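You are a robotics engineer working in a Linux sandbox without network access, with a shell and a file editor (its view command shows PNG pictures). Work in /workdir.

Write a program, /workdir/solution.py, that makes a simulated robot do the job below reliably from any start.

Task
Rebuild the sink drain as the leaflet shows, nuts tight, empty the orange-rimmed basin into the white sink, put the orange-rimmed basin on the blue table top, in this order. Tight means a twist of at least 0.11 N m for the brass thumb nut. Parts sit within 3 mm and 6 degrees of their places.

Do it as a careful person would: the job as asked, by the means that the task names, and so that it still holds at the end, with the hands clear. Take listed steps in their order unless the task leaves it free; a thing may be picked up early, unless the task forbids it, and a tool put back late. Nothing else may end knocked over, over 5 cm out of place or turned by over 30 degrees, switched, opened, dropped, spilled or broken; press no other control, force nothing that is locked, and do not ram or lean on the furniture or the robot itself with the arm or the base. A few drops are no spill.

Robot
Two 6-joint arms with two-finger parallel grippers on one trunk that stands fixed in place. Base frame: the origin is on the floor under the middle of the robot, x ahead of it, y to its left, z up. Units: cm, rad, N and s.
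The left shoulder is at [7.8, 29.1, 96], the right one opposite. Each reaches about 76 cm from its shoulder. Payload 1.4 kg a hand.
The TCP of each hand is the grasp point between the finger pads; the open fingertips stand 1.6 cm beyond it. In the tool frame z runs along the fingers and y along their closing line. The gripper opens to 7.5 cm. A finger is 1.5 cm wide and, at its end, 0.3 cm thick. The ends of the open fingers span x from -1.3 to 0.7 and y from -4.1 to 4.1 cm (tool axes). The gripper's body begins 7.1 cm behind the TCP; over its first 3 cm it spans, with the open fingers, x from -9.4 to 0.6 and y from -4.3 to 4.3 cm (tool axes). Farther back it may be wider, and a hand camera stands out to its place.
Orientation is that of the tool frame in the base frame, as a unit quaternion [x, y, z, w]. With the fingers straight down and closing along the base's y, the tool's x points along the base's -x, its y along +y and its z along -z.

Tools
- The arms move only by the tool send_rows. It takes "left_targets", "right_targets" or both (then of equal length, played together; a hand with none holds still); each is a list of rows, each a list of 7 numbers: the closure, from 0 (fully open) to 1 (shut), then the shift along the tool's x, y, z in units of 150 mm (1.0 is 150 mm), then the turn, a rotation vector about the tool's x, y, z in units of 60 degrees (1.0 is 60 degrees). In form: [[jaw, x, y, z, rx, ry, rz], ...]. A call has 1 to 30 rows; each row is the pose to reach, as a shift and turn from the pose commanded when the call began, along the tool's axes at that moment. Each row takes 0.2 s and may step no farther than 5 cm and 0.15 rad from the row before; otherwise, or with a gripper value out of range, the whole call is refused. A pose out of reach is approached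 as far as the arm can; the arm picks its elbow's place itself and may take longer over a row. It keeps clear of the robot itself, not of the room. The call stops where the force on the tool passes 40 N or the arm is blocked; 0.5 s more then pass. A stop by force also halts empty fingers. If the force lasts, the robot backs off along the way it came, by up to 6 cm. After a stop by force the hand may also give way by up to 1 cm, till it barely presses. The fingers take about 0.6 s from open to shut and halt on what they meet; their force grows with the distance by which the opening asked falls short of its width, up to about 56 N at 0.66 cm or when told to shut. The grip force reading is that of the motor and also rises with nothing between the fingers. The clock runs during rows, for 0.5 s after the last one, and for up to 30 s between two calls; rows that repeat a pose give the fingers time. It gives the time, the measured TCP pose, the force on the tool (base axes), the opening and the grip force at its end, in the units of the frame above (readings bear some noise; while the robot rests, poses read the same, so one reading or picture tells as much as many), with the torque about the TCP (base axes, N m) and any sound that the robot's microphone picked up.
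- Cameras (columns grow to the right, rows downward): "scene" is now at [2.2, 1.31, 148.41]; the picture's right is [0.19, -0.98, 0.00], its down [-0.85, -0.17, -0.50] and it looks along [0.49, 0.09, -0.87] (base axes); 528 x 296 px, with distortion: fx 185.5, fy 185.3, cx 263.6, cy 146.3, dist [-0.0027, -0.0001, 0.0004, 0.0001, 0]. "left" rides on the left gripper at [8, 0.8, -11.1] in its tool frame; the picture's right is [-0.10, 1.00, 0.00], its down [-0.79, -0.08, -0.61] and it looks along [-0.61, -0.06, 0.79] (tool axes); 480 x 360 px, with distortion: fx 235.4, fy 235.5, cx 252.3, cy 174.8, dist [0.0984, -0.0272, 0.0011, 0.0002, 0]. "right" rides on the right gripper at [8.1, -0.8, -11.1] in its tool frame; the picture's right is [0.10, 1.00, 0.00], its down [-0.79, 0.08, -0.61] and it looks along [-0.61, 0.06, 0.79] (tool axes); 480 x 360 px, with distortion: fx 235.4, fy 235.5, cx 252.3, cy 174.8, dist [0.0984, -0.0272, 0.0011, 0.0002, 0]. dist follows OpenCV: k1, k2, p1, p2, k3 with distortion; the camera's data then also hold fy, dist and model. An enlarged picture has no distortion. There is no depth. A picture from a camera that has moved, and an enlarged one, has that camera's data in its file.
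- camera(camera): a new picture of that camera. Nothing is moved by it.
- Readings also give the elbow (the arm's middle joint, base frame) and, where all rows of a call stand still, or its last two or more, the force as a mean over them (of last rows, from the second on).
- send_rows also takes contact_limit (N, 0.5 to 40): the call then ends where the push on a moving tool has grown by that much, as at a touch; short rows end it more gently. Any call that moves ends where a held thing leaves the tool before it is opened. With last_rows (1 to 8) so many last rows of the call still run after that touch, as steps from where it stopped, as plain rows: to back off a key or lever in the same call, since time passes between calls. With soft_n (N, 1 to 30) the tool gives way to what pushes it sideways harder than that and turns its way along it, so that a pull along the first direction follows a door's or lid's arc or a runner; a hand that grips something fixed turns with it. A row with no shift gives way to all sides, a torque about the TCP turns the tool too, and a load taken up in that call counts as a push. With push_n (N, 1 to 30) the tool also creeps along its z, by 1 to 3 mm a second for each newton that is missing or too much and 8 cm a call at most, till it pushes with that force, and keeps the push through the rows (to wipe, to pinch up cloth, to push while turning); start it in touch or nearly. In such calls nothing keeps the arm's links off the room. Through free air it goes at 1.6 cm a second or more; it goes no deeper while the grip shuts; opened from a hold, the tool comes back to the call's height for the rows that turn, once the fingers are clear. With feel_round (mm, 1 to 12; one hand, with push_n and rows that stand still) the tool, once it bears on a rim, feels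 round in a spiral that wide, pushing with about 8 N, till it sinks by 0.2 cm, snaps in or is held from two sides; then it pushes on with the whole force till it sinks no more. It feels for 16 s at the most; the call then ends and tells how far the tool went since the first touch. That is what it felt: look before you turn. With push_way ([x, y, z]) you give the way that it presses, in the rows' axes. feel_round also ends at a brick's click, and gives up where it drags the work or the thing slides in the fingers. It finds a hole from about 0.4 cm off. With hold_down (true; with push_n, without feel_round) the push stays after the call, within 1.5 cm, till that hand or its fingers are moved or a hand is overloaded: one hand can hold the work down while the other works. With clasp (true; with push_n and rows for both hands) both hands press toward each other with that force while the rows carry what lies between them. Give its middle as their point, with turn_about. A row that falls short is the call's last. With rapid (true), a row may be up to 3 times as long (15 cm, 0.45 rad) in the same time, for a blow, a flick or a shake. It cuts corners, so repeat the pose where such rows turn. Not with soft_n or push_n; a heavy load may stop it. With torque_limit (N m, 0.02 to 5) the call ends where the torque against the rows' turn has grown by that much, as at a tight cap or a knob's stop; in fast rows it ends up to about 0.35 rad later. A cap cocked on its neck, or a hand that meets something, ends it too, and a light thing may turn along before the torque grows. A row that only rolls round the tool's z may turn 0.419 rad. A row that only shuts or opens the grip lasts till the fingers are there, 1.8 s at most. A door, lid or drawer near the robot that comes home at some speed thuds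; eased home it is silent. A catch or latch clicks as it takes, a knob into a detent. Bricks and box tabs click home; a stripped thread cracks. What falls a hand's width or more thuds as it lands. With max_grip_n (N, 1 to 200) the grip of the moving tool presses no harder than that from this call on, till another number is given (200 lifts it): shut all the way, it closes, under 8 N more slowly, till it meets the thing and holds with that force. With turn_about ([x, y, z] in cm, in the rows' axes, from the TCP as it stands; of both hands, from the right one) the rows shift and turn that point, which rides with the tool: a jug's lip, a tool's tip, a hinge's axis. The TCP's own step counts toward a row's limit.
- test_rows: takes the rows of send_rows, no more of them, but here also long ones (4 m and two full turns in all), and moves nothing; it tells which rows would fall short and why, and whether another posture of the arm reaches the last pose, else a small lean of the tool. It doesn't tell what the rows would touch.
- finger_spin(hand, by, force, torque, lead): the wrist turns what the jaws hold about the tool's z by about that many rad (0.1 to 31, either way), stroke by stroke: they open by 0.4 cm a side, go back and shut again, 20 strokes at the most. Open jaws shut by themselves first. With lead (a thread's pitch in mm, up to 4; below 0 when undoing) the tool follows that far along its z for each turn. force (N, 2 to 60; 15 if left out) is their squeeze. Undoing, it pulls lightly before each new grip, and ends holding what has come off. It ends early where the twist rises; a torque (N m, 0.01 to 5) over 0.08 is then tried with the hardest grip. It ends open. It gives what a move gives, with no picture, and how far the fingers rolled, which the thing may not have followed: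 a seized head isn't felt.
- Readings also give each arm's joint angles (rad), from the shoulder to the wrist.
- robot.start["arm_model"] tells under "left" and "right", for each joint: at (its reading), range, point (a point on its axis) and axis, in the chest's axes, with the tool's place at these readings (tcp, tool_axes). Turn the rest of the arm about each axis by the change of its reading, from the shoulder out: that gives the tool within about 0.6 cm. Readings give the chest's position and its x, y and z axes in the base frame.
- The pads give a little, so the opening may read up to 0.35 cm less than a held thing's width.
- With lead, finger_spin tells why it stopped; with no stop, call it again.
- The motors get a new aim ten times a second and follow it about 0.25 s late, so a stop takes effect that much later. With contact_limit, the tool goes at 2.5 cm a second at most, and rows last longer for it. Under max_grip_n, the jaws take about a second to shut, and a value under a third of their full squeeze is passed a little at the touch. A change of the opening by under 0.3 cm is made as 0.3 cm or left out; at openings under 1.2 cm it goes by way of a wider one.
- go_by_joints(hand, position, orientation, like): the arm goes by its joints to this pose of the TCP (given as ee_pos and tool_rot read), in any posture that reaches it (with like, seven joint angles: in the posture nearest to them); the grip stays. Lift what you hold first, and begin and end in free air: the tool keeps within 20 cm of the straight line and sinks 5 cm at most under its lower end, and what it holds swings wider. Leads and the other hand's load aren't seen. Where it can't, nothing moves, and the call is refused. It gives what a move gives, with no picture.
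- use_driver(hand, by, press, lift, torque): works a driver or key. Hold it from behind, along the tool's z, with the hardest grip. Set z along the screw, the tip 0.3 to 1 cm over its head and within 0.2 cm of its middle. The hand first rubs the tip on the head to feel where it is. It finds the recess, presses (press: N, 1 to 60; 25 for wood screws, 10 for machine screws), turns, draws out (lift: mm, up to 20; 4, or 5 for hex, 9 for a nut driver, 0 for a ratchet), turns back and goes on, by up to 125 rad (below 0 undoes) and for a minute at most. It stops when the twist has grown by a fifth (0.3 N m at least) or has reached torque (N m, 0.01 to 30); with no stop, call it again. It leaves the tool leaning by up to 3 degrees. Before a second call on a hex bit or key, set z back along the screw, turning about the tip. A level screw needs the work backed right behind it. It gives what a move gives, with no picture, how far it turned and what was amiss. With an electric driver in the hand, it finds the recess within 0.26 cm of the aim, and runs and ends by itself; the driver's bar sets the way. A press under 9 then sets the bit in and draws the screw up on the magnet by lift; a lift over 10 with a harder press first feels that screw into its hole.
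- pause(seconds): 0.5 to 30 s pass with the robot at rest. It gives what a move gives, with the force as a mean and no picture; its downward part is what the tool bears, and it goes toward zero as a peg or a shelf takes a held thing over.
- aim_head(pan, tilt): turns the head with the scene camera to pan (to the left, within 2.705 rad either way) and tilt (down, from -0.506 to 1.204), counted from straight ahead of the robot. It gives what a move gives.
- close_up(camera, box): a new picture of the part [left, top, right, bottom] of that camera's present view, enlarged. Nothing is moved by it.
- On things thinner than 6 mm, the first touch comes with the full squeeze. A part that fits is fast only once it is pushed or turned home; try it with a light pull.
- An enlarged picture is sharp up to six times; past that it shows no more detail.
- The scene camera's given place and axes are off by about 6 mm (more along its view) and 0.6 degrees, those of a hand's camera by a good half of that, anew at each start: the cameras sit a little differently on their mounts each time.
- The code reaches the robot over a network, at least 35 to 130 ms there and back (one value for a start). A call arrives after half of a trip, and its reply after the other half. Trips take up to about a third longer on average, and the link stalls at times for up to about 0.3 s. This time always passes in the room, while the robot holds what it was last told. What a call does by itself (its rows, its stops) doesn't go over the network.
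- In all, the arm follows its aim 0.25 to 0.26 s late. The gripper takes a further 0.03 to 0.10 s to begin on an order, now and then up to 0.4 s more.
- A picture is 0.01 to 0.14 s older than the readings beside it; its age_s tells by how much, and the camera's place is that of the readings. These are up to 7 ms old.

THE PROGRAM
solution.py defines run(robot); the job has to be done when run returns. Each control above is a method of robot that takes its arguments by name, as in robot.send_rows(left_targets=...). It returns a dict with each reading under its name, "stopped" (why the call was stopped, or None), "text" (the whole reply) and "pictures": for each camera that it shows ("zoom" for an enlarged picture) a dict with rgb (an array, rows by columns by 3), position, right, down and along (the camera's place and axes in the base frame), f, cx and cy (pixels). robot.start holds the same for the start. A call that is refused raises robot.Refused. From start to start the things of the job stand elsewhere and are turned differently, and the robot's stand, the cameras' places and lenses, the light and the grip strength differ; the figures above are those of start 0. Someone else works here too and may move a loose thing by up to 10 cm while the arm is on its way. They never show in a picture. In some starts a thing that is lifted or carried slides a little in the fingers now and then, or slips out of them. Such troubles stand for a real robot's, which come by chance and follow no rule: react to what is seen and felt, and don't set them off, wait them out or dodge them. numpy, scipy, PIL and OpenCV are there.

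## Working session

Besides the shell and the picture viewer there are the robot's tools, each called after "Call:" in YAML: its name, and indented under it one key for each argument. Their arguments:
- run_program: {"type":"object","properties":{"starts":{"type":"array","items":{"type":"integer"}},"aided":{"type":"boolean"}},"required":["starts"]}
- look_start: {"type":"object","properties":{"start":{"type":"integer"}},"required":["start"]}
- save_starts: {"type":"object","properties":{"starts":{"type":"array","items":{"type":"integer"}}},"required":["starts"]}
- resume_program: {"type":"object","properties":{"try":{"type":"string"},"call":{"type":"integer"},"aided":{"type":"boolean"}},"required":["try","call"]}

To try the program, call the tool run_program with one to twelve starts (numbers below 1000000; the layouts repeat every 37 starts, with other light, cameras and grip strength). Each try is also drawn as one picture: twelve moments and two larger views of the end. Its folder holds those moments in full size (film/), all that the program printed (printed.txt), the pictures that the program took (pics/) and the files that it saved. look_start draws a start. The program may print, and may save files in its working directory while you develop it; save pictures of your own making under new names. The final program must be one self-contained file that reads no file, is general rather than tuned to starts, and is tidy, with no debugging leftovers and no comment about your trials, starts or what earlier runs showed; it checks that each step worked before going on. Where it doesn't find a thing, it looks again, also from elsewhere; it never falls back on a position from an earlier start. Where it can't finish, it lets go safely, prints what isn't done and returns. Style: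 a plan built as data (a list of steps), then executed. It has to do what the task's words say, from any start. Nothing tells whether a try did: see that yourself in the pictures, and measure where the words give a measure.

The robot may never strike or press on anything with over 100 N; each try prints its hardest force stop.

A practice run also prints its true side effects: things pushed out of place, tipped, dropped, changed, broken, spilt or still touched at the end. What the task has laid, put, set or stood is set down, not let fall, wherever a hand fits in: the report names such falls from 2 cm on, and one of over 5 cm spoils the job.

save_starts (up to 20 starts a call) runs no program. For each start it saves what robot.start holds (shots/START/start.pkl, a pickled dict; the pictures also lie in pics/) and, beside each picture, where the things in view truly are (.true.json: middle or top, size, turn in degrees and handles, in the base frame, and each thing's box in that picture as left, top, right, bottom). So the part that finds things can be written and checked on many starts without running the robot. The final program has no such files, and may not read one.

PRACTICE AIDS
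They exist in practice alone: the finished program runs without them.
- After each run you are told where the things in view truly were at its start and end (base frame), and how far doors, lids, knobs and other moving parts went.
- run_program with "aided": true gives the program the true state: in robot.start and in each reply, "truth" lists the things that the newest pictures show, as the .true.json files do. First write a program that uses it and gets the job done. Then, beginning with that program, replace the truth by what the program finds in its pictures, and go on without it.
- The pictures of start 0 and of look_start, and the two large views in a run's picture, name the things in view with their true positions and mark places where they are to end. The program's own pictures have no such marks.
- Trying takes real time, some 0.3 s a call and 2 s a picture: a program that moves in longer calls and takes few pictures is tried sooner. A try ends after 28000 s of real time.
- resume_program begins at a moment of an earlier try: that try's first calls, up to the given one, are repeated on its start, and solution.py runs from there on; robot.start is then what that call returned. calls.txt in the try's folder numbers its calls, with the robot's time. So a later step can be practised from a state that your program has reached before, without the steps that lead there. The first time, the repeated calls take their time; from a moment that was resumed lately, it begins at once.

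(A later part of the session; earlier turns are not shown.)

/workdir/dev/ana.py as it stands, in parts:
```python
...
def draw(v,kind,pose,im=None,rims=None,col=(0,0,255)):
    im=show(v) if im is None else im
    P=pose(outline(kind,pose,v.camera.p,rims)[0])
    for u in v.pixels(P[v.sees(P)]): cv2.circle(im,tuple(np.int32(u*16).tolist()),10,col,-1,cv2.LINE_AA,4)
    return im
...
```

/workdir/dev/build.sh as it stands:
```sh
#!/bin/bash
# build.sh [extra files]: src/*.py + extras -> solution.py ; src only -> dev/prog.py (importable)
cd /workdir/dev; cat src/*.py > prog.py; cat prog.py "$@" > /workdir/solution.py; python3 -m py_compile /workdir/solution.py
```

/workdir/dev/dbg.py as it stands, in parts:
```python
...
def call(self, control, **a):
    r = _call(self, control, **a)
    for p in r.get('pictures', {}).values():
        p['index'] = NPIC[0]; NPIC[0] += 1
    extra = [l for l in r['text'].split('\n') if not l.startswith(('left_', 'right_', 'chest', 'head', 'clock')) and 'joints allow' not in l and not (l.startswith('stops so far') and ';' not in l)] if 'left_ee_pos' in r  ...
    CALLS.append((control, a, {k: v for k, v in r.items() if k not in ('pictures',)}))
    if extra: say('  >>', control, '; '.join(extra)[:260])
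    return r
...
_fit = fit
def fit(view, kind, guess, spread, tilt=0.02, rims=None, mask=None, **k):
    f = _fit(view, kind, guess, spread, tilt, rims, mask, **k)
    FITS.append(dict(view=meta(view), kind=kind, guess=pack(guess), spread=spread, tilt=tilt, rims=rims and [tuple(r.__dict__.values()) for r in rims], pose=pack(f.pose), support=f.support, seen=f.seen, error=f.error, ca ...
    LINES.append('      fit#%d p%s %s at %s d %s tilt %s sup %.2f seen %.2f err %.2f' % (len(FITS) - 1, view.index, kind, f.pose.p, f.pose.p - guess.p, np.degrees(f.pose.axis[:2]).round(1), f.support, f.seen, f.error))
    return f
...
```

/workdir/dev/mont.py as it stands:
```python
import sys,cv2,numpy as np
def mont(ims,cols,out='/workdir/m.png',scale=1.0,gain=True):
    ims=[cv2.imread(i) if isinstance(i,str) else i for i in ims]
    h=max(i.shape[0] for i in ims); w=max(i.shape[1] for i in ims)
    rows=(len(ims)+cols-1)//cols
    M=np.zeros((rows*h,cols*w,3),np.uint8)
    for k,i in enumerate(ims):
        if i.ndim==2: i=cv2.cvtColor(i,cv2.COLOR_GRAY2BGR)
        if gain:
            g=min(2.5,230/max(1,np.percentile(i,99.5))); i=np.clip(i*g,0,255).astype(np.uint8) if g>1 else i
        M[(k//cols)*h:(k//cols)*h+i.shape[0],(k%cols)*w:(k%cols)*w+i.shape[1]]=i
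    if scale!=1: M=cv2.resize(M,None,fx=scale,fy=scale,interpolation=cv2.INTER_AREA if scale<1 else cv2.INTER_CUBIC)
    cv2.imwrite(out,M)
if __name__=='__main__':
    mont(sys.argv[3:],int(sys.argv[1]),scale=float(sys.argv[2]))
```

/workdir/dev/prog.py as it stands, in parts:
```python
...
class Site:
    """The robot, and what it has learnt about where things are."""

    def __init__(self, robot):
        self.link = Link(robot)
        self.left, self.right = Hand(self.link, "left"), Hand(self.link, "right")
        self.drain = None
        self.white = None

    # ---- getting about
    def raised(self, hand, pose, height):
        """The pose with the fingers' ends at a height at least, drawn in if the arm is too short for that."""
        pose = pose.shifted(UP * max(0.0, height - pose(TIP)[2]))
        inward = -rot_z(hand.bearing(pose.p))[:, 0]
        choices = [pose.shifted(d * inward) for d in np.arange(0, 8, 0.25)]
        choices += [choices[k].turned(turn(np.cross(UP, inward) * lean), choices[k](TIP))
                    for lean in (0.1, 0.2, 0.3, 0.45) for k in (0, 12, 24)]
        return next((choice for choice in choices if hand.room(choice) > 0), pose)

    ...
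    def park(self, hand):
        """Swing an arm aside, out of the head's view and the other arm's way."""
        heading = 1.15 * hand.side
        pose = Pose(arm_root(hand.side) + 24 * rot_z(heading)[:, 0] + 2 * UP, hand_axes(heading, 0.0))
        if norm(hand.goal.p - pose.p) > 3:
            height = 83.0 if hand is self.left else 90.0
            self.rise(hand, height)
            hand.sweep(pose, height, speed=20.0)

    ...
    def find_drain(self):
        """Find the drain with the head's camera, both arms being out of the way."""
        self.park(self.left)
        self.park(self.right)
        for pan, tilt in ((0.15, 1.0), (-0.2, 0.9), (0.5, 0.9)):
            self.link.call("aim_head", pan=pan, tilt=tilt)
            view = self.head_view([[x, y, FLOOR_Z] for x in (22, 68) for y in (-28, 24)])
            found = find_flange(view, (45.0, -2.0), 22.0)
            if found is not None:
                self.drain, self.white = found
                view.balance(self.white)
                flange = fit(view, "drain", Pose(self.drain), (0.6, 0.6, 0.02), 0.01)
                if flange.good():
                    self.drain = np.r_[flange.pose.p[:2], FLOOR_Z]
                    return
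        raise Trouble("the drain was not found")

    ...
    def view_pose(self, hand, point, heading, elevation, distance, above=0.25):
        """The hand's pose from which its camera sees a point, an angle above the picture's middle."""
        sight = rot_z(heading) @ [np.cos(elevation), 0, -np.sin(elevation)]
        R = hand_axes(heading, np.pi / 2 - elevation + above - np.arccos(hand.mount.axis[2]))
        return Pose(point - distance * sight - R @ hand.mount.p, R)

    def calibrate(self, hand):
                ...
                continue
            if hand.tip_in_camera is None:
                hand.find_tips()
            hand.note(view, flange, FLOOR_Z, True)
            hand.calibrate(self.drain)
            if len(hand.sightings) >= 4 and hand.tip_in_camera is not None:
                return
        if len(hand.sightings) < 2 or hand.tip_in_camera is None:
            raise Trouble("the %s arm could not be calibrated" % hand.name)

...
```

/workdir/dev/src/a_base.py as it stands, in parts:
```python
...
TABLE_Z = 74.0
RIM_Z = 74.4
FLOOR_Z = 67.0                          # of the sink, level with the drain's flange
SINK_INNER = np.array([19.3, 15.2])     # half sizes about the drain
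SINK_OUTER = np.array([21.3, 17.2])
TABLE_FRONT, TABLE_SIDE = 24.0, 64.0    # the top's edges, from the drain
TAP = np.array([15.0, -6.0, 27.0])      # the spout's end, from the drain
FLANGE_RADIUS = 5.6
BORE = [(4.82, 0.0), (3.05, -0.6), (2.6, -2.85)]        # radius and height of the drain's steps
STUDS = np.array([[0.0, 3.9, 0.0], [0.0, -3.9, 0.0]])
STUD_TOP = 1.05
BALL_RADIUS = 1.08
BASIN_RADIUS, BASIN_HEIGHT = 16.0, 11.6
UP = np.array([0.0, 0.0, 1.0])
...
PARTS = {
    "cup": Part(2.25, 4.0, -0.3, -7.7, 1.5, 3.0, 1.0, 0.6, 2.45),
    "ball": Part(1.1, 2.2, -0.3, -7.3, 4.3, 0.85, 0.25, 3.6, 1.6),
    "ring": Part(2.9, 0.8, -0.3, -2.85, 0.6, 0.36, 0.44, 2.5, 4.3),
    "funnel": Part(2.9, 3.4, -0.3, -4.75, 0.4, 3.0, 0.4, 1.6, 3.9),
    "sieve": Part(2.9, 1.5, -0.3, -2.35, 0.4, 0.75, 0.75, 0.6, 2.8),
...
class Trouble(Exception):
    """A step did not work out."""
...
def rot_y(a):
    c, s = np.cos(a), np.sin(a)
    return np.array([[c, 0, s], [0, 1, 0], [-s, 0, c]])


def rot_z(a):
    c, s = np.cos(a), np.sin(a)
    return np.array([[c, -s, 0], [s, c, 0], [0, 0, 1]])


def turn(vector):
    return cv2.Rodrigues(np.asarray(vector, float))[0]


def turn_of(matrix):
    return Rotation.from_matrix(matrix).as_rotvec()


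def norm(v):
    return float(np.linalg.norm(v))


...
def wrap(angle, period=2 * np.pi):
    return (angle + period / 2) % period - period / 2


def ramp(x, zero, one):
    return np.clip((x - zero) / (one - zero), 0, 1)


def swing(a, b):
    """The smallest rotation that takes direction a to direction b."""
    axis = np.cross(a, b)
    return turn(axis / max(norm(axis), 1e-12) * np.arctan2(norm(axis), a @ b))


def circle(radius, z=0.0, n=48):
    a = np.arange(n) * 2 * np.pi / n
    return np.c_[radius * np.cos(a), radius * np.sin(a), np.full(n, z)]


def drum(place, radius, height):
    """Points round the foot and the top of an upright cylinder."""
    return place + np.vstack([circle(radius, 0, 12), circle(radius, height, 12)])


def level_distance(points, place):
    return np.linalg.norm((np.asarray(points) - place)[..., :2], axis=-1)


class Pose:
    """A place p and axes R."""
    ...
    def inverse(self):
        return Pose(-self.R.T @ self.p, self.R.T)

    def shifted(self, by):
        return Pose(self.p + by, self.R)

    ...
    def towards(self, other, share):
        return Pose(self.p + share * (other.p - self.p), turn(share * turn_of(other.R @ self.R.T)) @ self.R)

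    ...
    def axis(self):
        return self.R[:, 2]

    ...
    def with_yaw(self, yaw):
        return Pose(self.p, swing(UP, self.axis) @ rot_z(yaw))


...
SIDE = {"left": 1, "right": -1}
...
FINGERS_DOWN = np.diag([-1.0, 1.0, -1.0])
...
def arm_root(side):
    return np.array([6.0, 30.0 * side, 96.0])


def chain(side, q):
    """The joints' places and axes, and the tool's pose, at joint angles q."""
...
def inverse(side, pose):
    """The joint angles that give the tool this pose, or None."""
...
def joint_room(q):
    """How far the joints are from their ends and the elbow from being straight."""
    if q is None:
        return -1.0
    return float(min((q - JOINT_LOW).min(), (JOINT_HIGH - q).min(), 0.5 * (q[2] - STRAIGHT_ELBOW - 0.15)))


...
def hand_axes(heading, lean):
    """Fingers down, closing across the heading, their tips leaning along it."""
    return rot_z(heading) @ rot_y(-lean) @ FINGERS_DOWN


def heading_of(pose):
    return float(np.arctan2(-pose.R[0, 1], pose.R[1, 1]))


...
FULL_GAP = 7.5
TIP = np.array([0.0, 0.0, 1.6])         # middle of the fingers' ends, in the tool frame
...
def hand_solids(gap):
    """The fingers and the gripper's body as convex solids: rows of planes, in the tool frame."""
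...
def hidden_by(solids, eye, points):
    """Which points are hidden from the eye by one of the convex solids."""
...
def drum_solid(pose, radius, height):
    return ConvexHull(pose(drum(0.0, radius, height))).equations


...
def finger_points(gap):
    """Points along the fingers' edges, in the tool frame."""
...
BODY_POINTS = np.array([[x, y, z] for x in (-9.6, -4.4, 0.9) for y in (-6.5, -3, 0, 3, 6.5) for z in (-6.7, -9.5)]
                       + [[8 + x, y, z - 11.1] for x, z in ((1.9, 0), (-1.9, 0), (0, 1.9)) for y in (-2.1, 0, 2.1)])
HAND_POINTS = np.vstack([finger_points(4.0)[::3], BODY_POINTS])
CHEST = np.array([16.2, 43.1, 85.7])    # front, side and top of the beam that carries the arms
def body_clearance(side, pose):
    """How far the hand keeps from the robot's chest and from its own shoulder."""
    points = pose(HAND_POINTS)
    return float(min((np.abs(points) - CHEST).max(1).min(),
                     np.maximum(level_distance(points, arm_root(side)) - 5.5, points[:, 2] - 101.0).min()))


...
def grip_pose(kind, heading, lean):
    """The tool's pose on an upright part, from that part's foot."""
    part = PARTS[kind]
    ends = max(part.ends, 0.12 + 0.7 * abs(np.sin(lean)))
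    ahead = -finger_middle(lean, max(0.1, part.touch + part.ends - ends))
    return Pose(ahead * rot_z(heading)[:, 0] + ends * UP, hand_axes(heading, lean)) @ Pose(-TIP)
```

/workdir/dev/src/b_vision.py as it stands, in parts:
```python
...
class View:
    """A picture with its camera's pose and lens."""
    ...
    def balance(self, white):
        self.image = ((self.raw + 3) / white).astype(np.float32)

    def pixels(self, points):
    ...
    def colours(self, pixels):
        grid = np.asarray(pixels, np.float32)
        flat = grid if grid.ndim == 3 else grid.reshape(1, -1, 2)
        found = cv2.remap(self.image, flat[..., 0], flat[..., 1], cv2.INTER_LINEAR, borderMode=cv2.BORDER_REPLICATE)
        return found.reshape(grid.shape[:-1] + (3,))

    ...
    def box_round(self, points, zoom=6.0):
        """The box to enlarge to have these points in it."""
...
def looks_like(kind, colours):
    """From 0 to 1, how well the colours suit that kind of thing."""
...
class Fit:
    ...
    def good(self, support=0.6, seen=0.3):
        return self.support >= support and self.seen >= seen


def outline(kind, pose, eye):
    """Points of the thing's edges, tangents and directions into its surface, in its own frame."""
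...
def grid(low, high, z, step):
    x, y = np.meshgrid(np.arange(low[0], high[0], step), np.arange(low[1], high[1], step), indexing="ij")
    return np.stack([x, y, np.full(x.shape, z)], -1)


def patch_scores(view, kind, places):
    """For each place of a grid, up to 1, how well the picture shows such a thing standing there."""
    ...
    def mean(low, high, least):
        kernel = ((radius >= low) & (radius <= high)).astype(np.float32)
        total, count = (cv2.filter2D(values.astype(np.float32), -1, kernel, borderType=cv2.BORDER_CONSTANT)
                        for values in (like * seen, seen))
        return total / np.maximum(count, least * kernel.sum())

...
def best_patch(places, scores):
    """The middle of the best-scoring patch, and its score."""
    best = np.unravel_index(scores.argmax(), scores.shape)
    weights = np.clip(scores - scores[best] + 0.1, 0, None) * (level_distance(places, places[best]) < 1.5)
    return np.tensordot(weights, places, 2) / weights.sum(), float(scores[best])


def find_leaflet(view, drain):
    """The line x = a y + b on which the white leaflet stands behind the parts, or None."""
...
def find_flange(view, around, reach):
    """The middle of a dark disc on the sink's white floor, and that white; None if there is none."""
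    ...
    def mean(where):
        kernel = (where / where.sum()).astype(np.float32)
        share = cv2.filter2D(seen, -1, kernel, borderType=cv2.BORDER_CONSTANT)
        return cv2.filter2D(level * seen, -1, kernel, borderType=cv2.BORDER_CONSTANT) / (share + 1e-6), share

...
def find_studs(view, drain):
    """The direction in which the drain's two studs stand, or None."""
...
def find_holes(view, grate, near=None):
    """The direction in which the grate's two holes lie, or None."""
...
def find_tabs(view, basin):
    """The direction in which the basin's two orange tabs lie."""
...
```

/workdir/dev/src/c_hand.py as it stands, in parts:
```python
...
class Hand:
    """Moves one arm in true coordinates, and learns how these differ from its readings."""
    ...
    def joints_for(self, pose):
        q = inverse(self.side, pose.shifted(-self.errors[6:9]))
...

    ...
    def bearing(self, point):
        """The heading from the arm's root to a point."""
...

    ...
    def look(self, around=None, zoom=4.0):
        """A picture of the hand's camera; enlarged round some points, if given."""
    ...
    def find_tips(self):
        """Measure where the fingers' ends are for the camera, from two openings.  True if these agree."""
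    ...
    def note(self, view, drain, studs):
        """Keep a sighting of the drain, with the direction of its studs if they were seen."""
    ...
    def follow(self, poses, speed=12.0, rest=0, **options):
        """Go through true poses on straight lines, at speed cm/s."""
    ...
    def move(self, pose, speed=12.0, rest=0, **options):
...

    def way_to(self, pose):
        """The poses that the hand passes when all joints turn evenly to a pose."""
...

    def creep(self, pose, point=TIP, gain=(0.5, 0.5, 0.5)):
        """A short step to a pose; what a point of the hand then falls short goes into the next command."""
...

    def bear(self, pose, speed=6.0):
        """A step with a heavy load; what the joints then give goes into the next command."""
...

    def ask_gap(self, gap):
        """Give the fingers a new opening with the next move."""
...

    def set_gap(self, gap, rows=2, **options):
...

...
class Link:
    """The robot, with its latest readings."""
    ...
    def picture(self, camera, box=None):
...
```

```bash
cd /workdir/dev; cat > src/d_site.py <<'EOF'


# ------------------------------------------------------------------ the robot at the sink

class Site:
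    """The robot, and what it has learnt about where things are."""

    def __init__(self, robot):
        self.link = Link(robot)
        self.hands = {name: Hand(self.link, name) for name in SIDE}
        self.drain = self.white = self.leaflet = None
        self.loose = []                 # (kind, foot) of the parts that stand about
        self.fitted = []                # kinds of the parts that are in the drain
        self.basin = None               # its pose where it was gripped

    def other(self, hand):
        return self.hands["right" if hand.name == "left" else "left"]

    # ---- keeping clear

    def in_sink(self, points):
        """How far points lie inside the sink's walls."""
        return (SINK_INNER - np.abs(np.asarray(points)[..., :2] - self.drain[:2])).min(-1)

    def before_leaflet(self, points):
        foot = np.full(len(points), self.drain[0] + SINK_OUTER[0] + 1.0)
        if self.leaflet is not None:
            line = np.polyval(self.leaflet, points[:, 1])
            foot = np.where(points[:, 1] > self.drain[1] + SINK_OUTER[1], line, np.maximum(line, foot))
        return foot + 0.3 * (points[:, 2] - TABLE_Z) - points[:, 0]

    def off_furniture(self, points):
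        """How far points keep from the sink's walls and rim, and from the leaflet."""
        inside = self.in_sink(points)
        walls = np.max([inside, SINK_INNER[0] - SINK_OUTER[0] - inside, points[:, 2] - RIM_Z], 0)
        return float(np.minimum(walls, self.before_leaflet(points)).min())

    def off_ground(self, points):
        return float((points[:, 2] - np.where(self.in_sink(points) > 0, FLOOR_Z, TABLE_Z)).min())

    def off_parts(self, points, but=None):
        """How far points keep from the loose parts, but for the one at a given place."""
        return min((float(np.maximum(level_distance(points, foot) - PARTS[kind].radius,
                                     points[:, 2] - foot[2] - PARTS[kind].height).min())
                    for kind, foot in self.loose if but is None or level_distance(foot, but) > 1.0), default=9.0)

    def clearance(self, pose, gap, but=None):
        """How far the hand keeps from all that is known, the ground under its fingers aside."""
        body = pose(BODY_POINTS)
        points = np.vstack([pose(finger_points(gap)), body])
        return min(self.off_furniture(points), self.off_ground(body), self.off_parts(points, but))

    def bore_clearance(self, pose, gap):
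        """How far the fingers keep from the drain's steps, and from its studs."""
        points = pose(finger_points(gap)) - self.drain
        steps = min(np.maximum(radius - level_distance(points, 0.0), points[:, 2] - z).min() for radius, z in BORE)
        studs = pose.inverse()(self.drain + STUDS + STUD_TOP * UP)
        return float(steps), min(float((studs @ s[:, :3].T + s[:, 3]).max(1).min()) for s in hand_solids(gap)) - 0.25

    def roof(self, points, margin):
        """The heights that points must keep on their way."""
        heights = np.where(self.in_sink(points) > 2.0, FLOOR_Z + 1.5, RIM_Z) + margin
        for kind, foot in self.loose:
            near = level_distance(points, foot) < PARTS[kind].radius + 2.5
            heights[near] = np.maximum(heights[near], foot[2] + PARTS[kind].height + 1.5)
        heights[points[:, 1] < self.drain[1] - SINK_INNER[1] - 1] = TABLE_Z + BASIN_HEIGHT + 3.0
        at_chest = (np.abs(points[:, :2]) < CHEST[:2] + 2.0).all(1)
        heights[at_chest] = np.maximum(heights[at_chest], CHEST[2] + 2.0)
        return heights

    # ---- getting about

    def raised(self, hand, pose, height):
        """The pose with the fingers' ends at a height at least, drawn in if the arm is too short for that."""
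        pose = pose.shifted(UP * max(0.0, height - pose(TIP)[2]))
        inward = -rot_z(hand.bearing(pose.p))[:, 0]
        ways = [(d, 0.0) for d in np.arange(0, 8, 0.25)] + [(d, a) for a in (0.1, 0.2, 0.3, 0.45) for d in (0, 3, 6)]
        choices = (pose.turned(turn(np.cross(UP, inward) * lean), pose(TIP)).shifted(d * inward) for d, lean in ways)
        return next((choice for choice in choices if joint_room(hand.joints_for(choice)) > 0), pose)

    def upright_way(self, hand, pose, heights):
        count = int(abs(heights[1] - heights[0]) / 2) + 2
        return [self.raised(hand, pose, z) for z in np.linspace(*heights, count)[1:]]

    def rise(self, hand, height, speed=8.0):
        if height > hand.goal(TIP)[2] + 0.05:
            hand.follow(self.upright_way(hand, hand.goal, (hand.goal(TIP)[2], height)), speed)

    def way_over(self, hand, pose):
        """Poses that lead to a pose over all that stands in between, no higher than they need."""
        shape, margin = HAND_POINTS, 5.0
        if hand.load is not None:
            part = PARTS[hand.load]
            shape, margin = np.vstack([shape, hand.held(drum(0.0, part.radius, part.height))]), 1.5
        poses = [hand.goal] + hand.way_to(pose)
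        if len(poses) < 6 and level_distance(pose(TIP), hand.goal(TIP)) < 3:
            return poses[1:]
        needs = [p(TIP)[2] + (self.roof(p(shape), margin) - p(shape)[:, 2]).max() for p in poses]
        heights = [max(needs[max(0, k - 1):k + 2] + [p(TIP)[2]]) for k, p in enumerate(poses)]
        return (self.upright_way(hand, poses[0], (poses[0](TIP)[2], heights[0]))
                + [self.raised(hand, p, z) for p, z in zip(poses[1:], heights[1:])]
                + self.upright_way(hand, pose, (heights[-1], pose(TIP)[2])))

    def travel(self, hand, pose, speed=14.0, alone=True):
        if alone:
            self.park(self.other(hand))
        hand.lag = np.zeros(3)
        for _ in range(3):
            arrived = hand.follow(self.way_over(hand, pose), speed)
            if hand.load is not None and not hand.holds():
                raise Trouble("the %s slipped out of the fingers" % hand.load)
            if arrived:
                return
            speed = 9.0
        raise Trouble("the %s arm did not get where it should" % hand.name)

    def park(self, hand):
        """Swing an arm aside, out of the head's view and the other arm's way."""
        heading = 1.15 * hand.side
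        pose = Pose(arm_root(hand.side) + 24 * rot_z(heading)[:, 0] + 2 * UP, hand_axes(heading, 0.0))
        if norm(hand.goal.p - pose.p) < 3:
            return
        if self.drain is None:
            hand.follow(hand.way_to(pose), 20.0)
        else:
            self.travel(hand, pose, 20.0, alone=False)

    def view_pose(self, hand, point, heading, elevation, distance, above=0.25):
        """The hand's pose from which its camera sees a point, an angle above the picture's middle."""
        sight = rot_z(heading) @ [np.cos(elevation), 0, -np.sin(elevation)]
        R = hand_axes(heading, np.pi / 2 - elevation + above - np.arccos(hand.mount.axis[2]))
        return Pose(point - distance * sight - R @ hand.mount.p, R)

    def go_to_see(self, hand, point, turned, elevation, distance):
        """Point the hand's camera at a point, as nearly in the given way as the arm can.  True if it can."""
        choices = (self.view_pose(hand, point, hand.bearing(point) + turned * share, elevation - lower, distance + farther)
                   for share in (1, 0.75, 0.5, 0.25, 0) for lower in (0, 0.1, 0.2, -0.2, -0.4) for farther in (0, 3, 6))
        pose = next((p for p in choices if hand.room(p) > 0.1 and self.clearance(p, FULL_GAP) > 2.0), None)
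        if pose is not None:
            self.travel(hand, pose)
            hand.move(pose, rest=2)
        return pose is not None

    # ---- looking about

    def head_view(self, xs, ys, zs):
        """A picture of the head's camera, enlarged round a box, with both arms out of the way."""
        for hand in self.hands.values():
            self.park(hand)
        whole = View(self.link.picture("scene"))
        box = whole.box_round([[x, y, z] for x in xs for y in ys for z in zs])
        return View(self.link.picture("scene", box), self.white)

    def parts_in(self, view):
        """The loose parts that a picture shows on the table and on the sink's floor, as (kind, foot)."""
        found = []
        table = grid(self.drain[:2] - (TABLE_FRONT + 1, SINK_OUTER[1] + 6), self.drain[:2] + (30, TABLE_SIDE), TABLE_Z, 0.25)
        floor = grid(self.drain[:2] - SINK_INNER - 4, self.drain[:2] + SINK_INNER + 4, FLOOR_Z, 0.25)
        through = floor + (view.camera.p - floor) * (RIM_Z - FLOOR_Z) / (view.camera.p[2] - FLOOR_Z)
        zones = [(table, (self.in_sink(table) < 0.3) & (self.before_leaflet(table.reshape(-1, 3)) > 0).reshape(table.shape[:2])),
                 (floor, (self.in_sink(floor) > 0) & (self.in_sink(through) > 0) & (level_distance(floor, self.drain) > 6.0))]
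        for kind in ("grate", "sieve", "funnel", "cup", "ring", "ball", "nut"):
            scores = [patch_scores(view, kind, places) * allowed for places, allowed in zones]
            for _ in range((2 if kind == "nut" else 1) - self.fitted.count(kind)):
                for other, foot in found:
                    for (places, _), score in zip(zones, scores):
                        score[level_distance(places, foot) < PARTS[other].radius + 0.9] = 0
                foot, score = max((best_patch(places, score) for (places, _), score in zip(zones, scores)),
                                  key=lambda patch: patch[1])
                if score > 0.5:
                    found.append((kind, foot))
        return found

    def survey(self):
        """See where the loose parts are now."""
        view = self.head_view(self.drain[0] + np.array([-25, 27]), self.drain[1] + np.array([-18, 65]), [TABLE_Z])
        if self.leaflet is None:
            self.leaflet = find_leaflet(view, self.drain)
        self.loose = self.parts_in(view)

    def search(self, kind):
        """Look for a part with the left hand's camera, where the head's may not see it."""
        hand = self.hands["left"]
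        for x, y, z in ((-16, 26, TABLE_Z), (-14, 48, TABLE_Z), (8, 44, TABLE_Z), (8, 24, TABLE_Z), (-8, 0, FLOOR_Z)):
            if self.go_to_see(hand, np.r_[self.drain[:2] + (x, y), z], 0.6 * np.sign(x), 1.15, 30.0):
                seen = [(other, foot) for other, foot in self.parts_in(hand.look()) if other == kind]
                if seen:
                    self.loose += seen
                    return


def find_drain(site):
    for pan, tilt in ((0.15, 1.0), (-0.2, 0.9), (0.5, 0.9)):
        site.link.call("aim_head", pan=pan, tilt=tilt)
        view = site.head_view((22, 68), (-28, 24), [FLOOR_Z])
        found = find_flange(view, (45.0, -2.0), 22.0)
        if found is not None:
            view.balance(found[1])
            flange = fit(view, "drain", Pose(found[0]), (0.6, 0.6, 0.02), 0.01)
            if flange.good():
                site.drain, site.white = np.r_[flange.pose.p[:2], FLOOR_Z], found[1]
                return site.survey()
    raise Trouble("the drain was not found")


def calibrate(site, name):
    """Look at the drain from several sides, and at the own fingers, to learn an arm's errors."""
    hand = site.hands[name]
    for way in ((0.0, 0.85, 28), (0.9, 0.95, 24), (-0.9, 0.95, 24), (0.0, 0.7, 19), (0.4, 0.7, 22), (-0.4, 0.8, 30)):
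        if not site.go_to_see(hand, site.drain, *way):
            continue
        rough = not hand.sightings
        view = hand.look(site.drain + circle(13.0 if rough else 7.5))
        spot = find_flange(view, site.drain, 7.0 if rough else 4.0)
        if spot is None:
            continue
        if hand.white is None:
            hand.white = spot[1]
            view.balance(hand.white)
        flange = fit(view, "drain", fit(view, "drain", Pose(spot[0]), 0.9, 0.05).pose, 0.9, 0.05)
        if not flange.good(0.7, 0.5):
            continue
        if hand.tip_in_camera is None:
            hand.find_tips()
        hand.note(view, flange, find_studs(view, flange.pose))
        hand.calibrate(site.drain)
        if len(hand.sightings) >= 4 and hand.tip_in_camera is not None:
            return
    if len(hand.sightings) < 2 or hand.tip_in_camera is None:
        raise Trouble("the %s arm could not be calibrated" % name)
EOF
cat > src/e_parts.py <<'EOF'


# ------------------------------------------------------------------ choosing grips

LEANS = np.arange(-0.1, 0.71, 0.05)
TURNS = np.arange(-1.6, 1.61, 0.2)      # of the hand's heading, from the line of the arm
NEVER = 1000.0


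def strain(site, hand, kind, pose, foot):
    """How awkward it is to have the hand at this pose on a part; NEVER if it cannot be there."""
    room = hand.room(pose)
    if room > 0.02:
        room = min(room, hand.room(pose.shifted(UP * (PARTS[kind].height + 2.5))))
    if room <= 0.02:
        return NEVER
    clear = site.clearance(pose, max(PARTS[kind].free_gap, PARTS[kind].grip_gap), but=foot)
    if clear < -0.1:
        return NEVER
    sight = foot + np.linspace(0.15, 0.8, 8)[:, None] * (pose(hand.mount.p) - foot)
    turned = wrap(heading_of(pose) - hand.bearing(foot))
    return float(1.5 * ramp(room, 0.25, 0.02) ** 2 + 2.0 * ramp(clear, 2.0, -0.1) ** 2 + 0.15 * turned ** 2
                 + 0.6 * ramp(site.off_parts(sight, but=foot), 1.5, -0.5))


def holding(held, foot, heading):
    """The hand's pose that has a held part upright at a place."""
    R = swing(FINGERS_DOWN @ held.axis, UP) @ FINGERS_DOWN
    R = rot_z(heading - heading_of(Pose(R=R))) @ R
    return Pose(foot - R @ held.p, R)


def headings_at(hand, kind, held, foot, keyed):
    """The headings that a part may be set down with; the grate's holes must meet the studs."""
    if not (keyed and kind == "grate"):
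        return hand.bearing(foot) + TURNS
    turned = wrap(np.pi / 2 - (holding(held, foot, 0.0) @ held).yaw - hand.bearing(foot), np.pi)
    return hand.bearing(foot) + np.array([turned, turned - np.copysign(np.pi, turned)])


def way_in(site, hand, kind, held, target):
    """The best way to put a part in as it is held: its strain, the heading, and the height to let go at."""
    part, best = PARTS[kind], (NEVER, 0.0, 0.0)
    gap = part.grip_gap - 0.45 if part.hollow else 2.4
    level = holding(held, target, hand.bearing(target))
    drop = next((d for d in np.arange(0.1, part.drop + 0.01, 0.1)
                 if site.bore_clearance(level.shifted(UP * (part.seat + d)), gap)[0] > -0.05), None)
    if drop is None:
        return best
    drop = max(drop, 3.0) if kind == "ball" else drop
    for heading in headings_at(hand, kind, held, target, True):
        pose = holding(held, target + UP * (part.seat + drop), heading)
        cost = strain(site, hand, kind, pose, target) + 0.3 * drop
        if cost < best[0] and hand.room(pose.shifted(UP * (3.5 - part.seat - drop))) > 0.02:
            cost += 0.0 if kind == "nut" else 1.5 * ramp(site.bore_clearance(pose, gap)[1], 0.6, -0.2)
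            best = min(best, (cost, heading, part.seat + drop))
    return best


def ball_holds(held):
    """A ball is the same at any lean of the fingers."""
    centre = held(BALL_RADIUS * UP)
    return [Pose(centre, hand_axes(0.0, lean).T) @ Pose(-BALL_RADIUS * UP) for lean in LEANS[2:]]


def best_grip(site, hand, kind, place, target=None):
    """The best grip on a part, with which it can be put in if a target is given: its strain, heading and lean."""
    best = (NEVER, 0.0, 0.0)
    for lean in sorted(LEANS, key=lambda lean: abs(lean - 0.35)):
        awkward, onward = 4.0 * (lean - 0.35) ** 2, None
        for heading in hand.bearing(place.p) + TURNS:
            pose = place.with_yaw(0.0) @ grip_pose(kind, heading, lean)
            cost = awkward + strain(site, hand, kind, pose, place.p)
            if cost < best[0] and target is not None and kind != "ball":
                if onward is None or kind == "grate":
                    onward = way_in(site, hand, kind, pose.inverse() @ place, target)[0]
                cost += onward
            best = min(best, (cost, heading, lean))
    return best


def best_hand(site, kind, place, target=None):
    """The hand that grips a part best, and that grip; None if neither can."""
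    grips = [(best_grip(site, hand, kind, place, target), hand) for hand in site.hands.values()]
    grip, hand = min(grips, key=lambda choice: choice[0][0])
    return (hand, grip) if grip[0] < NEVER else None


# ------------------------------------------------------------------ taking a part

def sight_part(hand, kind, place, spread):
    """The pose of a part that stands near a place, from the hand's camera; None if it is not there."""
    part = PARTS[kind]
    view = hand.look(drum(place.p, part.radius + 0.5 + 3 * spread, part.height))
    guess = place
    if spread > 0.5:
        places = grid(place.p[:2] - 10, place.p[:2] + 10, place.p[2], 0.2)
        foot, score = best_patch(places, patch_scores(view, kind, places) * (level_distance(places, place.p) < 3.5))
        guess = Pose(foot, place.R) if score > 0.4 else place
    found = fit(view, kind, guess, min(spread, 0.5), 0.03)
    if not found.good():
        return None
    if kind != "grate":
        return found.pose
    holes = find_holes(view, found.pose)
    return None if holes is None else found.pose.with_yaw(holes)


def sight_held(hand, view):
    """Bring up to date how the part sits in the hand."""
    for spread, tilt in ((0.2, 0.04), (0.6, 0.15)):
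        found = fit(view, hand.load, view.tool @ hand.held, spread, tilt if hand.load != "ball" else 1e-3)
        if found.good():
            pose = found.pose
            holes = find_holes(view, pose, pose.yaw) if hand.load == "grate" else None
            hand.held = view.tool.inverse() @ (pose if holes is None else pose.with_yaw(holes))
            return
    raise Trouble("the %s is not seen in the fingers" % hand.load)


def across(hand, point):
    """The direction in which the arm's first joint moves a point."""
    return rot_z(hand.bearing(point))[:, 1]


def come_over(site, kind, index, target):
    """Choose a hand and a grip, and bring that hand over a loose part.  Gives them and the part's pose."""
    part, place = PARTS[kind], Pose(site.loose[index][1])
    for _ in range(3):
        choice = best_hand(site, kind, place, target) or best_hand(site, kind, place)
        if choice is None:
            raise Trouble("no hand can grip the %s" % kind)
        hand, (_, heading, lean) = choice
        hand.ask_gap(part.free_gap)
        pose = place.with_yaw(0.0) @ grip_pose(kind, heading, lean)
        site.travel(hand, site.raised(hand, pose.shifted(across(hand, place.p)), place.p[2] + part.height + 3.2))
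        seen = sight_part(hand, kind, place, 1.0)
        if seen is None:
            raise Trouble("the %s is not where it was seen" % kind)
        site.loose[index] = (kind, seen.p)
        pose = seen.with_yaw(0.0) @ grip_pose(kind, heading, lean)
        cost = strain(site, hand, kind, pose, seen.p)
        if kind == "grate" and abs(wrap(seen.yaw - place.yaw, np.pi)) > 0.1 or cost >= NEVER:
            place = Pose(seen.p, rot_z(seen.yaw))
            continue
        return hand, heading, lean, seen
    raise Trouble("no grip on the %s was found" % kind)


def take(site, kind, index, target):
    """Grip a loose part and lift it.  Gives the hand that has it."""
    part = PARTS[kind]
    hand, heading, lean, place = come_over(site, kind, index, target)

    def grip():
        level = Pose(place.p) if place.tilt < 0.08 else place.with_yaw(0.0)
        return level @ grip_pose(kind, heading, lean)

    top = part.height - part.ends
    for height, slant in ((2.2, 0.6), (1.4, 0.35), (0.8, 0.15), (0.3, 0.0)):
        hand.creep(grip().shifted(UP * (top + height) + slant * across(hand, place.p)))
        if height == 0.8:
            place = sight_part(hand, kind, place, 0.3)
            if place is None:
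                raise Trouble("the %s is not where it was seen" % kind)
    for height in np.linspace(top + 0.3, 0.0, int(top / 0.8) + 2)[1:]:
        miss = hand.creep(grip().shifted(UP * height), gain=(0.5, 0.5, 0.3))
    if miss[2] < -0.4:
        raise Trouble("the fingers did not get down to the %s" % kind)
    hand.load, hand.held = kind, hand.pose().inverse() @ place
    hand.held.p[1] = -0.5 * part.height * hand.held.axis[1]
    hand.set_gap(part.grip_gap, max_grip_n=200)
    if not hand.holds():
        raise Trouble("the fingers missed the %s" % kind)
    del site.loose[index]
    hand.move(hand.goal.shifted(UP * 1.5), 4.0, rest=1)
    if not hand.holds():
        raise Trouble("the %s slipped out of the fingers" % kind)
    sight_held(hand, hand.look(drum(place.p + 1.5 * UP, part.radius + 1.2, part.height)))
    return hand


def let_go(site, hand, height):
    """Free the part and draw the fingers up to a height."""
    kind, hand.load = hand.load, None
    if kind == "ball":
        hand.set_gap(2.45)
    if kind is not None:
        hand.set_gap(1.2 if kind == "ball" and hand.goal(TIP)[2] < FLOOR_Z else PARTS[kind].free_gap)
    site.rise(hand, height)


def set_aside(site, hand, target=None):
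    """Stand the held part on the sink's floor, where it can be gripped anew for putting it in."""
    kind, part = hand.load, PARTS[hand.load]
    choices = []
    for angle in np.radians([180, 150, 210, 120, 240, 90, 270, 65]):
        foot = site.drain + (FLANGE_RADIUS + 1.6 + part.radius) * rot_z(angle)[:, 0]
        body = drum(foot, part.radius, part.height)
        if min(site.off_furniture(body), site.off_parts(body) - 1.5) > 1.0:
            cost, heading = min((strain(site, hand, kind, holding(hand.held, foot, h), foot), h)
                                for h in headings_at(hand, kind, hand.held, foot, False))
            if cost < NEVER:
                yaw = (holding(hand.held, foot, heading) @ hand.held).yaw
                onward = best_hand(site, kind, Pose(foot, rot_z(yaw)), target) if target is not None else None
                choices.append((cost + (20.0 if onward is None else onward[1][0]), heading, foot))
    if not choices:
        raise Trouble("there is no place to set the %s down" % kind)
    _, heading, foot = min(choices, key=lambda choice: choice[0])
    site.travel(hand, holding(hand.held, foot + 2.2 * UP + 0.6 * across(hand, foot), heading))
    sight_held(hand, hand.look(drum(foot + 2.2 * UP, part.radius + 1.8, part.height)))
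    for height, slant, gain in ((1.4, 0.3, 0.5), (0.7, 0.1, 0.5), (0.25, 0.0, 0.3), (-0.15, 0.0, 0.0)):
        hand.creep(holding(hand.held, foot + height * UP + slant * across(hand, foot), heading), hand.held.p, gain)
    let_go(site, hand, FLOOR_Z + part.height + 3.0)
    site.loose.append((kind, foot))


# ------------------------------------------------------------------ putting a part in

def sight_drain(site, hand, view, drain):
    """Where the drain is for this picture, the arm's small errors being different in each posture."""
    solids = [] if hand.load is None else [
        drum_solid(view.tool @ hand.held, PARTS[hand.load].radius + 0.1, PARTS[hand.load].height * (hand.load != "grate") + 0.4)]
    found = fit(view, "flange", Pose(drain), 0.3, 0.01, lambda points: ~hidden_by(solids, view.camera.p, points))
    return found.pose.p if found.good(0.5, 0.3) and norm(found.pose.p - site.drain) < 1.2 else drain


def feel_in(hand, pose_at, height):
    """Circle with a light push, wider and wider, till the part sinks below the height it is caught at."""
    for radius in (0.25, 0.4, 0.55, 0.7):
        hand.follow([pose_at(height - 0.45).shifted(radius * out) for out in circle(1.0, n=10)[list(range(10)) + [0]]], 3.0)
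        if not hand.holds():
            break
        if hand.pose()(hand.held.p)[2] < pose_at(height)(hand.held.p)[2] - 0.3:
            return True
    return False


def lower_in(site, hand, offset, heading, last):
    """Bring the held part over its place and down to a height.  Gives the drain's place as last seen."""
    kind, part, drain = hand.load, PARTS[hand.load], site.drain

    def pose_at(height, slant=0.0):
        turned = min(headings_at(hand, kind, hand.held, drain, True), key=lambda h: abs(h - heading))
        foot = drain + offset + height * UP + slant * across(hand, drain)
        return holding(hand.held, foot, turned if kind == "grate" else heading)

    start = max(part.entry, STUD_TOP - 0.6)
    site.travel(hand, pose_at(start + 3.0, 1.0))
    for height, slant in ((2.3, 0.75), (1.7, 0.55), (1.2, 0.35), (0.8, 0.18), (0.45, 0.0)):
        hand.creep(pose_at(start + height, slant), hand.held.p)
        if height in (1.7, 0.8):
            view = hand.look(np.vstack([drum(drain, 6.0, 0.0), drum(drain + offset + UP * (start + height), part.radius, part.height)]))
            sight_held(hand, view)
            drain = sight_drain(site, hand, view, drain)
    height, felt = start + 0.45, 0
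    while height > last + 0.01:
        height = max(last, height - (0.5 if height > part.entry + 0.1 else 1.0))
        miss = hand.creep(pose_at(height), hand.held.p, (0.5, 0.5, 0.0))
        if not hand.holds():
            raise Trouble("the %s slipped out of the fingers" % kind)
        if miss[2] < -0.45:
            felt, caught = felt + 1, height - miss[2]
            if caught < last + 0.6 and kind != "nut":
                break
            if felt > 2 or not feel_in(hand, pose_at, caught):
                site.rise(hand, hand.goal(TIP)[2] + start + 2.0 - height)
                raise Trouble("the %s does not go in" % kind)
            height = caught - 0.3
    return drain


def in_sight(drain, eye, points):
    """Which points the drain's steps do not hide."""
    seen = np.ones(len(points), bool)
    for radius, z in BORE:
        share = (drain[2] + z - points[:, 2:]) / (eye[2] - points[:, 2:])
        seen &= (share[:, 0] <= 0) | (level_distance(points + share * (eye - points), drain) < radius - 0.05)
    return seen


def is_seated(site, hand, kind, offset):
    """Whether the hand's camera shows a part at its place in the drain."""
    part = PARTS[kind]
    view = hand.look(drum(site.drain, 6.0, 1.5))
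    drain = sight_drain(site, hand, view, site.drain)
    seat = drain + offset + part.seat * UP
    if kind == "ball":
        points = seat + np.vstack([circle(r, z, 12) for r, z in ((0.3, 2.1), (0.6, 1.9), (0.6, 1.2))])
        seen = in_sight(drain, view.camera.p, points)
        return seen.any() and looks_like(kind, view.colours(view.pixels(points[seen]))).mean() > 0.4
    found = fit(view, kind, Pose(seat), 0.2, 0.04, lambda points: in_sight(drain, view.camera.p, points))
    return (found.good(0.5, 0.15) and found.pose.tilt < 0.09 and level_distance(found.pose.p, seat) < 0.5
            and abs(found.pose.p[2] - seat[2]) < 0.4)


def fetch(site, kind, target):
    """Find a part and take it.  Gives the hand that has it."""
    site.survey()
    if not any(other == kind for other, _ in site.loose):
        site.search(kind)
    choices = [(level_distance(foot, site.drain), k) for k, (other, foot) in enumerate(site.loose) if other == kind]
    if not choices:
        raise Trouble("the %s was not found" % kind)
    return take(site, kind, min(choices)[1], target)


def put_in(site, kind, stud=None):
    """Fetch a part and seat it in the drain, a nut on one of the studs."""
    offset = np.zeros(3) if stud is None else STUDS[stud]
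    target, hand, failures = site.drain + offset, None, []
    while len(failures) < 7:
        try:
            if hand is None or not hand.holds():
                hand, tries = fetch(site, kind, target), 0
            holds = ball_holds(hand.held) if kind == "ball" else [hand.held]
            (cost, heading, last), held = min(((way_in(site, hand, kind, h, target), h) for h in holds), key=lambda w: w[0])
            tries += 1
            if cost >= NEVER or tries > 2:
                set_aside(site, hand, target)
                raise Trouble("the %s needs another grip" % kind)
            hand.held = held
            lower_in(site, hand, offset, heading, last)
            let_go(site, hand, FLOOR_Z + (11.0 if kind == "ball" else 6.0))
            if not is_seated(site, hand, kind, offset):
                raise Trouble("the %s is not seated" % kind)
            site.fitted.append(kind)
            return
        except Trouble as trouble:
            failures.append(trouble)
            for one in site.hands.values():
                if not one.holds():
                    let_go(site, one, one.goal(TIP)[2] + 2.0 * (one.goal(TIP)[2] < 82))
    raise failures[-1]


# ------------------------------------------------------------------ tightening a nut

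PITCH = 0.08
NUT_GRIP = 26.0         # N; the fingers then slip on the nut long before its thread can strip
NUT_TORQUE = 0.16       # N m


def on_nut(foot, heading, lean):
    return grip_pose("nut", heading, lean).shifted(foot)


def best_stroke(site, foot):
    """The hand, lean and headings of the widest clockwise stroke about a stud."""
    best = (0.0,)
    for hand in site.hands.values():
        for lean in (0.3, 0.22, 0.38, 0.14, 0.46):
            run = []
            for heading in hand.bearing(foot) + np.arange(1.4, -1.41, -0.1):
                pose = on_nut(foot, heading, lean)
                free = hand.room(pose) > 0.08 and site.clearance(pose, 3.2) > 1.2
                run = run + [heading] if free else []
                merit = 0.1 * len(run) - 2 * abs(lean - 0.3) + 0.3 * (hand.name == "left")
                if len(run) > 5 and merit > best[0]:
                    best = (merit, hand, lean, run)
    if len(best) == 1:
        raise Trouble("no hand can turn the nut")
    return best[1:]


def tighten(site, stud):
    """Run a nut down its stud, stroke by stroke, till it twice resists the given torque."""
    part, drain = PARTS["nut"], site.drain
    hand, lean, headings = best_stroke(site, drain + STUDS[stud] - 0.3 * UP)
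    middle, turned, stops = len(headings) // 2, 0.0, 0

    def pose_at(heading, height=0.0, slant=0.0):
        sunk = min(0.5, PITCH * turned / (2 * np.pi))
        return on_nut(drain + STUDS[stud] + UP * (part.seat - sunk + height) + slant * across(hand, drain), heading, lean)

    hand.ask_gap(part.free_gap)
    site.travel(hand, pose_at(headings[middle], 3.4, 0.8))
    for height, slant in ((2.5, 0.5), (1.8, 0.25), (1.2, 0.1), (0.6, 0.0), (0.0, 0.0)):
        hand.creep(pose_at(headings[middle], height, slant))
        if height == 1.8:
            drain = sight_drain(site, hand, hand.look(drum(drain, 6.0, 1.5)), drain)
    while stops < 2:
        if turned > 2 * np.pi * 12:
            raise Trouble("the nut does not get tight")
        hand.ask_gap(part.free_gap)
        back = [h for h in headings if h > heading_of(hand.goal)][::-1]
        hand.follow([hand.goal] + [pose_at(h) for h in back or headings[:1]], 12.0)
        hand.creep(pose_at(headings[0]))
        hand.ask_gap(0.0)
        whole = hand.follow([pose_at(h) for h in headings], 12.0, max_grip_n=NUT_GRIP, torque_limit=NUT_TORQUE)
        if not 1.3 < hand.gap < 2.0:
            raise Trouble("the nut is not between the fingers")
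        turned += headings[0] - heading_of(hand.pose())
        stops = 0 if whole else stops + 1
    hand.set_gap(part.free_gap, max_grip_n=200)
    site.rise(hand, FLOOR_Z + 6.0)
EOF
cat > src/f_basin.py <<'EOF'


# ------------------------------------------------------------------ the basin

BASIN_SHAPE = np.vstack([circle(BASIN_RADIUS, 10.2, 24), circle(14.5, BASIN_HEIGHT, 24), circle(12.2, 5.0, 24), circle(10.7, 0, 24)])
LIP = np.array([14.0, 0.0, 11.5])
CARRY_Z = 78.0
FULL_TILT = 1.7
RIM_DEPTH = 4.0

# which way round the fingers are, the grip's angle from the lip, and the lip's direction when the tilt begins and ends
POURS = [(sign, grip, first + shift, last + shift)
         for sign, grip, first, last in ((1, -120, -82, -82), (1, -105, -75, -75), (1, 90, 60, 112), (1, 105, 75, 112),
                                         (-1, -90, -45, -45), (-1, 120, 160, 160), (-1, 105, 150, 150))
         for shift in (-30, -15, 0, 15, 30)]


def rim_grip(sign, depth=RIM_DEPTH):
    """The tool's pose astride the rim on the basin's x axis, slanting in under its skirt."""
    along = np.array([-np.sin(0.65), 0.0, -np.cos(0.65)])
    closing = sign * np.array([np.cos(0.65), 0.0, -np.sin(0.65)])
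    R = np.c_[np.cross(closing, along), closing, along] @ rot_y(-0.36)
    return Pose(np.array([14.2, 0.0, 10.85]) + depth * along, R) @ Pose(-TIP)


def basin_margin(site, hand, basin, held):
    """Above 0 where the arm can hold the basin at a pose, and both keep clear of everything."""
    tool = basin @ held.inverse()
    q = hand.joints_for(tool)
    if joint_room(q) < 0:
        return -1.0
    joints = chain(hand.side, q)[0]
    arm = np.vstack([np.linspace(joints[k], joints[k + 1], 6) for k in (1, 2, 3)])
    shape, body = basin(BASIN_SHAPE), tool(BODY_POINTS)

    def off_tap(points):
        off = points - site.drain - TAP
        return np.linalg.norm(np.c_[np.minimum(off[:, 0], 0), off[:, 1], off[:, 2] - np.clip(off[:, 2], 0, 5)], axis=1).min()

    clear = min(off_tap(shape) - 1.5, off_tap(body) - 1.5, off_tap(arm) - 5.0, site.before_leaflet(shape).min(),
                (np.abs(shape) - CHEST).max(1).min(), shape[:, 0].min() - 12.0, body_clearance(hand.side, tool),
                body[:, 2].min() - RIM_Z - 1.5, arm[:, 2].min() - RIM_Z - 6.0,
                np.linalg.norm(shape[:, None] - arm, axis=-1).min() - 5.0)
    return min(joint_room(q), clear / 15)


def tilted(site, pour, lip, tilt):
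    """The basin's pose, its x axis through the grip, with its lip over a point of the sink."""
    grip, first, last = np.radians(pour[1:])
    R = rot_z(first + (last - first) * tilt / FULL_TILT) @ rot_y(tilt)
    basin = Pose(site.drain + np.r_[lip, 0.0] - R @ LIP, R @ rot_z(grip))
    return basin.shifted(UP * (CARRY_Z - basin(BASIN_SHAPE)[:, 2].min()))


def between(first, last):
    """Even steps from one pose of the basin to another."""
    count = int(max(norm(last.p - first.p) / 5.0, norm(turn_of(last.R @ first.R.T)) / 0.25)) + 1
    return [first.towards(last, (k + 1) / count) for k in range(count)]


def least_margin(site, hand, poses, held, floor=0.0):
    least = 1.0
    for pose in poses:
        least = min(least, basin_margin(site, hand, pose, held))
        if least <= floor:
            break
    return least


def plan_pour(site, hand, foot, tabs):
    """Where to grip the basin and how to tilt it, with the widest margins: direction of the grip, pour and lip."""
    pours = []
    for pour in POURS:
        held, best = rim_grip(pour[0]).inverse(), (0.0, None)
        for lip in [(x, y) for x in (-8, -4, 0, 5) for y in (-5, 0, 5)]:
            poses = (tilted(site, pour, lip, tilt) for tilt in (FULL_TILT, 0.0, 1.2, 0.8, 0.4))
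            margin = least_margin(site, hand, poses, held, best[0])
            best = (margin, lip) if margin > best[0] else best
        pours.append((best[0], pour, best[1]))
    best = (0.0, None)
    for margin, pour, lip in sorted(pours, key=lambda choice: -choice[0]):
        if margin <= best[0]:
            break
        held, over_sink = rim_grip(pour[0]).inverse(), tilted(site, pour, lip, 0.0)
        for yaw in np.arange(-np.pi, np.pi, 0.15):
            place = Pose(foot, rot_z(yaw))
            if abs(wrap(yaw - tabs, np.pi)) > 0.55 and hand.room(place @ rim_grip(pour[0], -5.0)) > 0.05:
                lifted = place.shifted(UP * (CARRY_Z - TABLE_Z))
                merit = (min(margin, least_margin(site, hand, [place, lifted] + between(lifted, over_sink), held, best[0]))
                         - 0.01 * abs(wrap(yaw - over_sink.yaw)))
                best = (merit, (yaw, pour, lip)) if merit > best[0] else best
    if best[1] is None:
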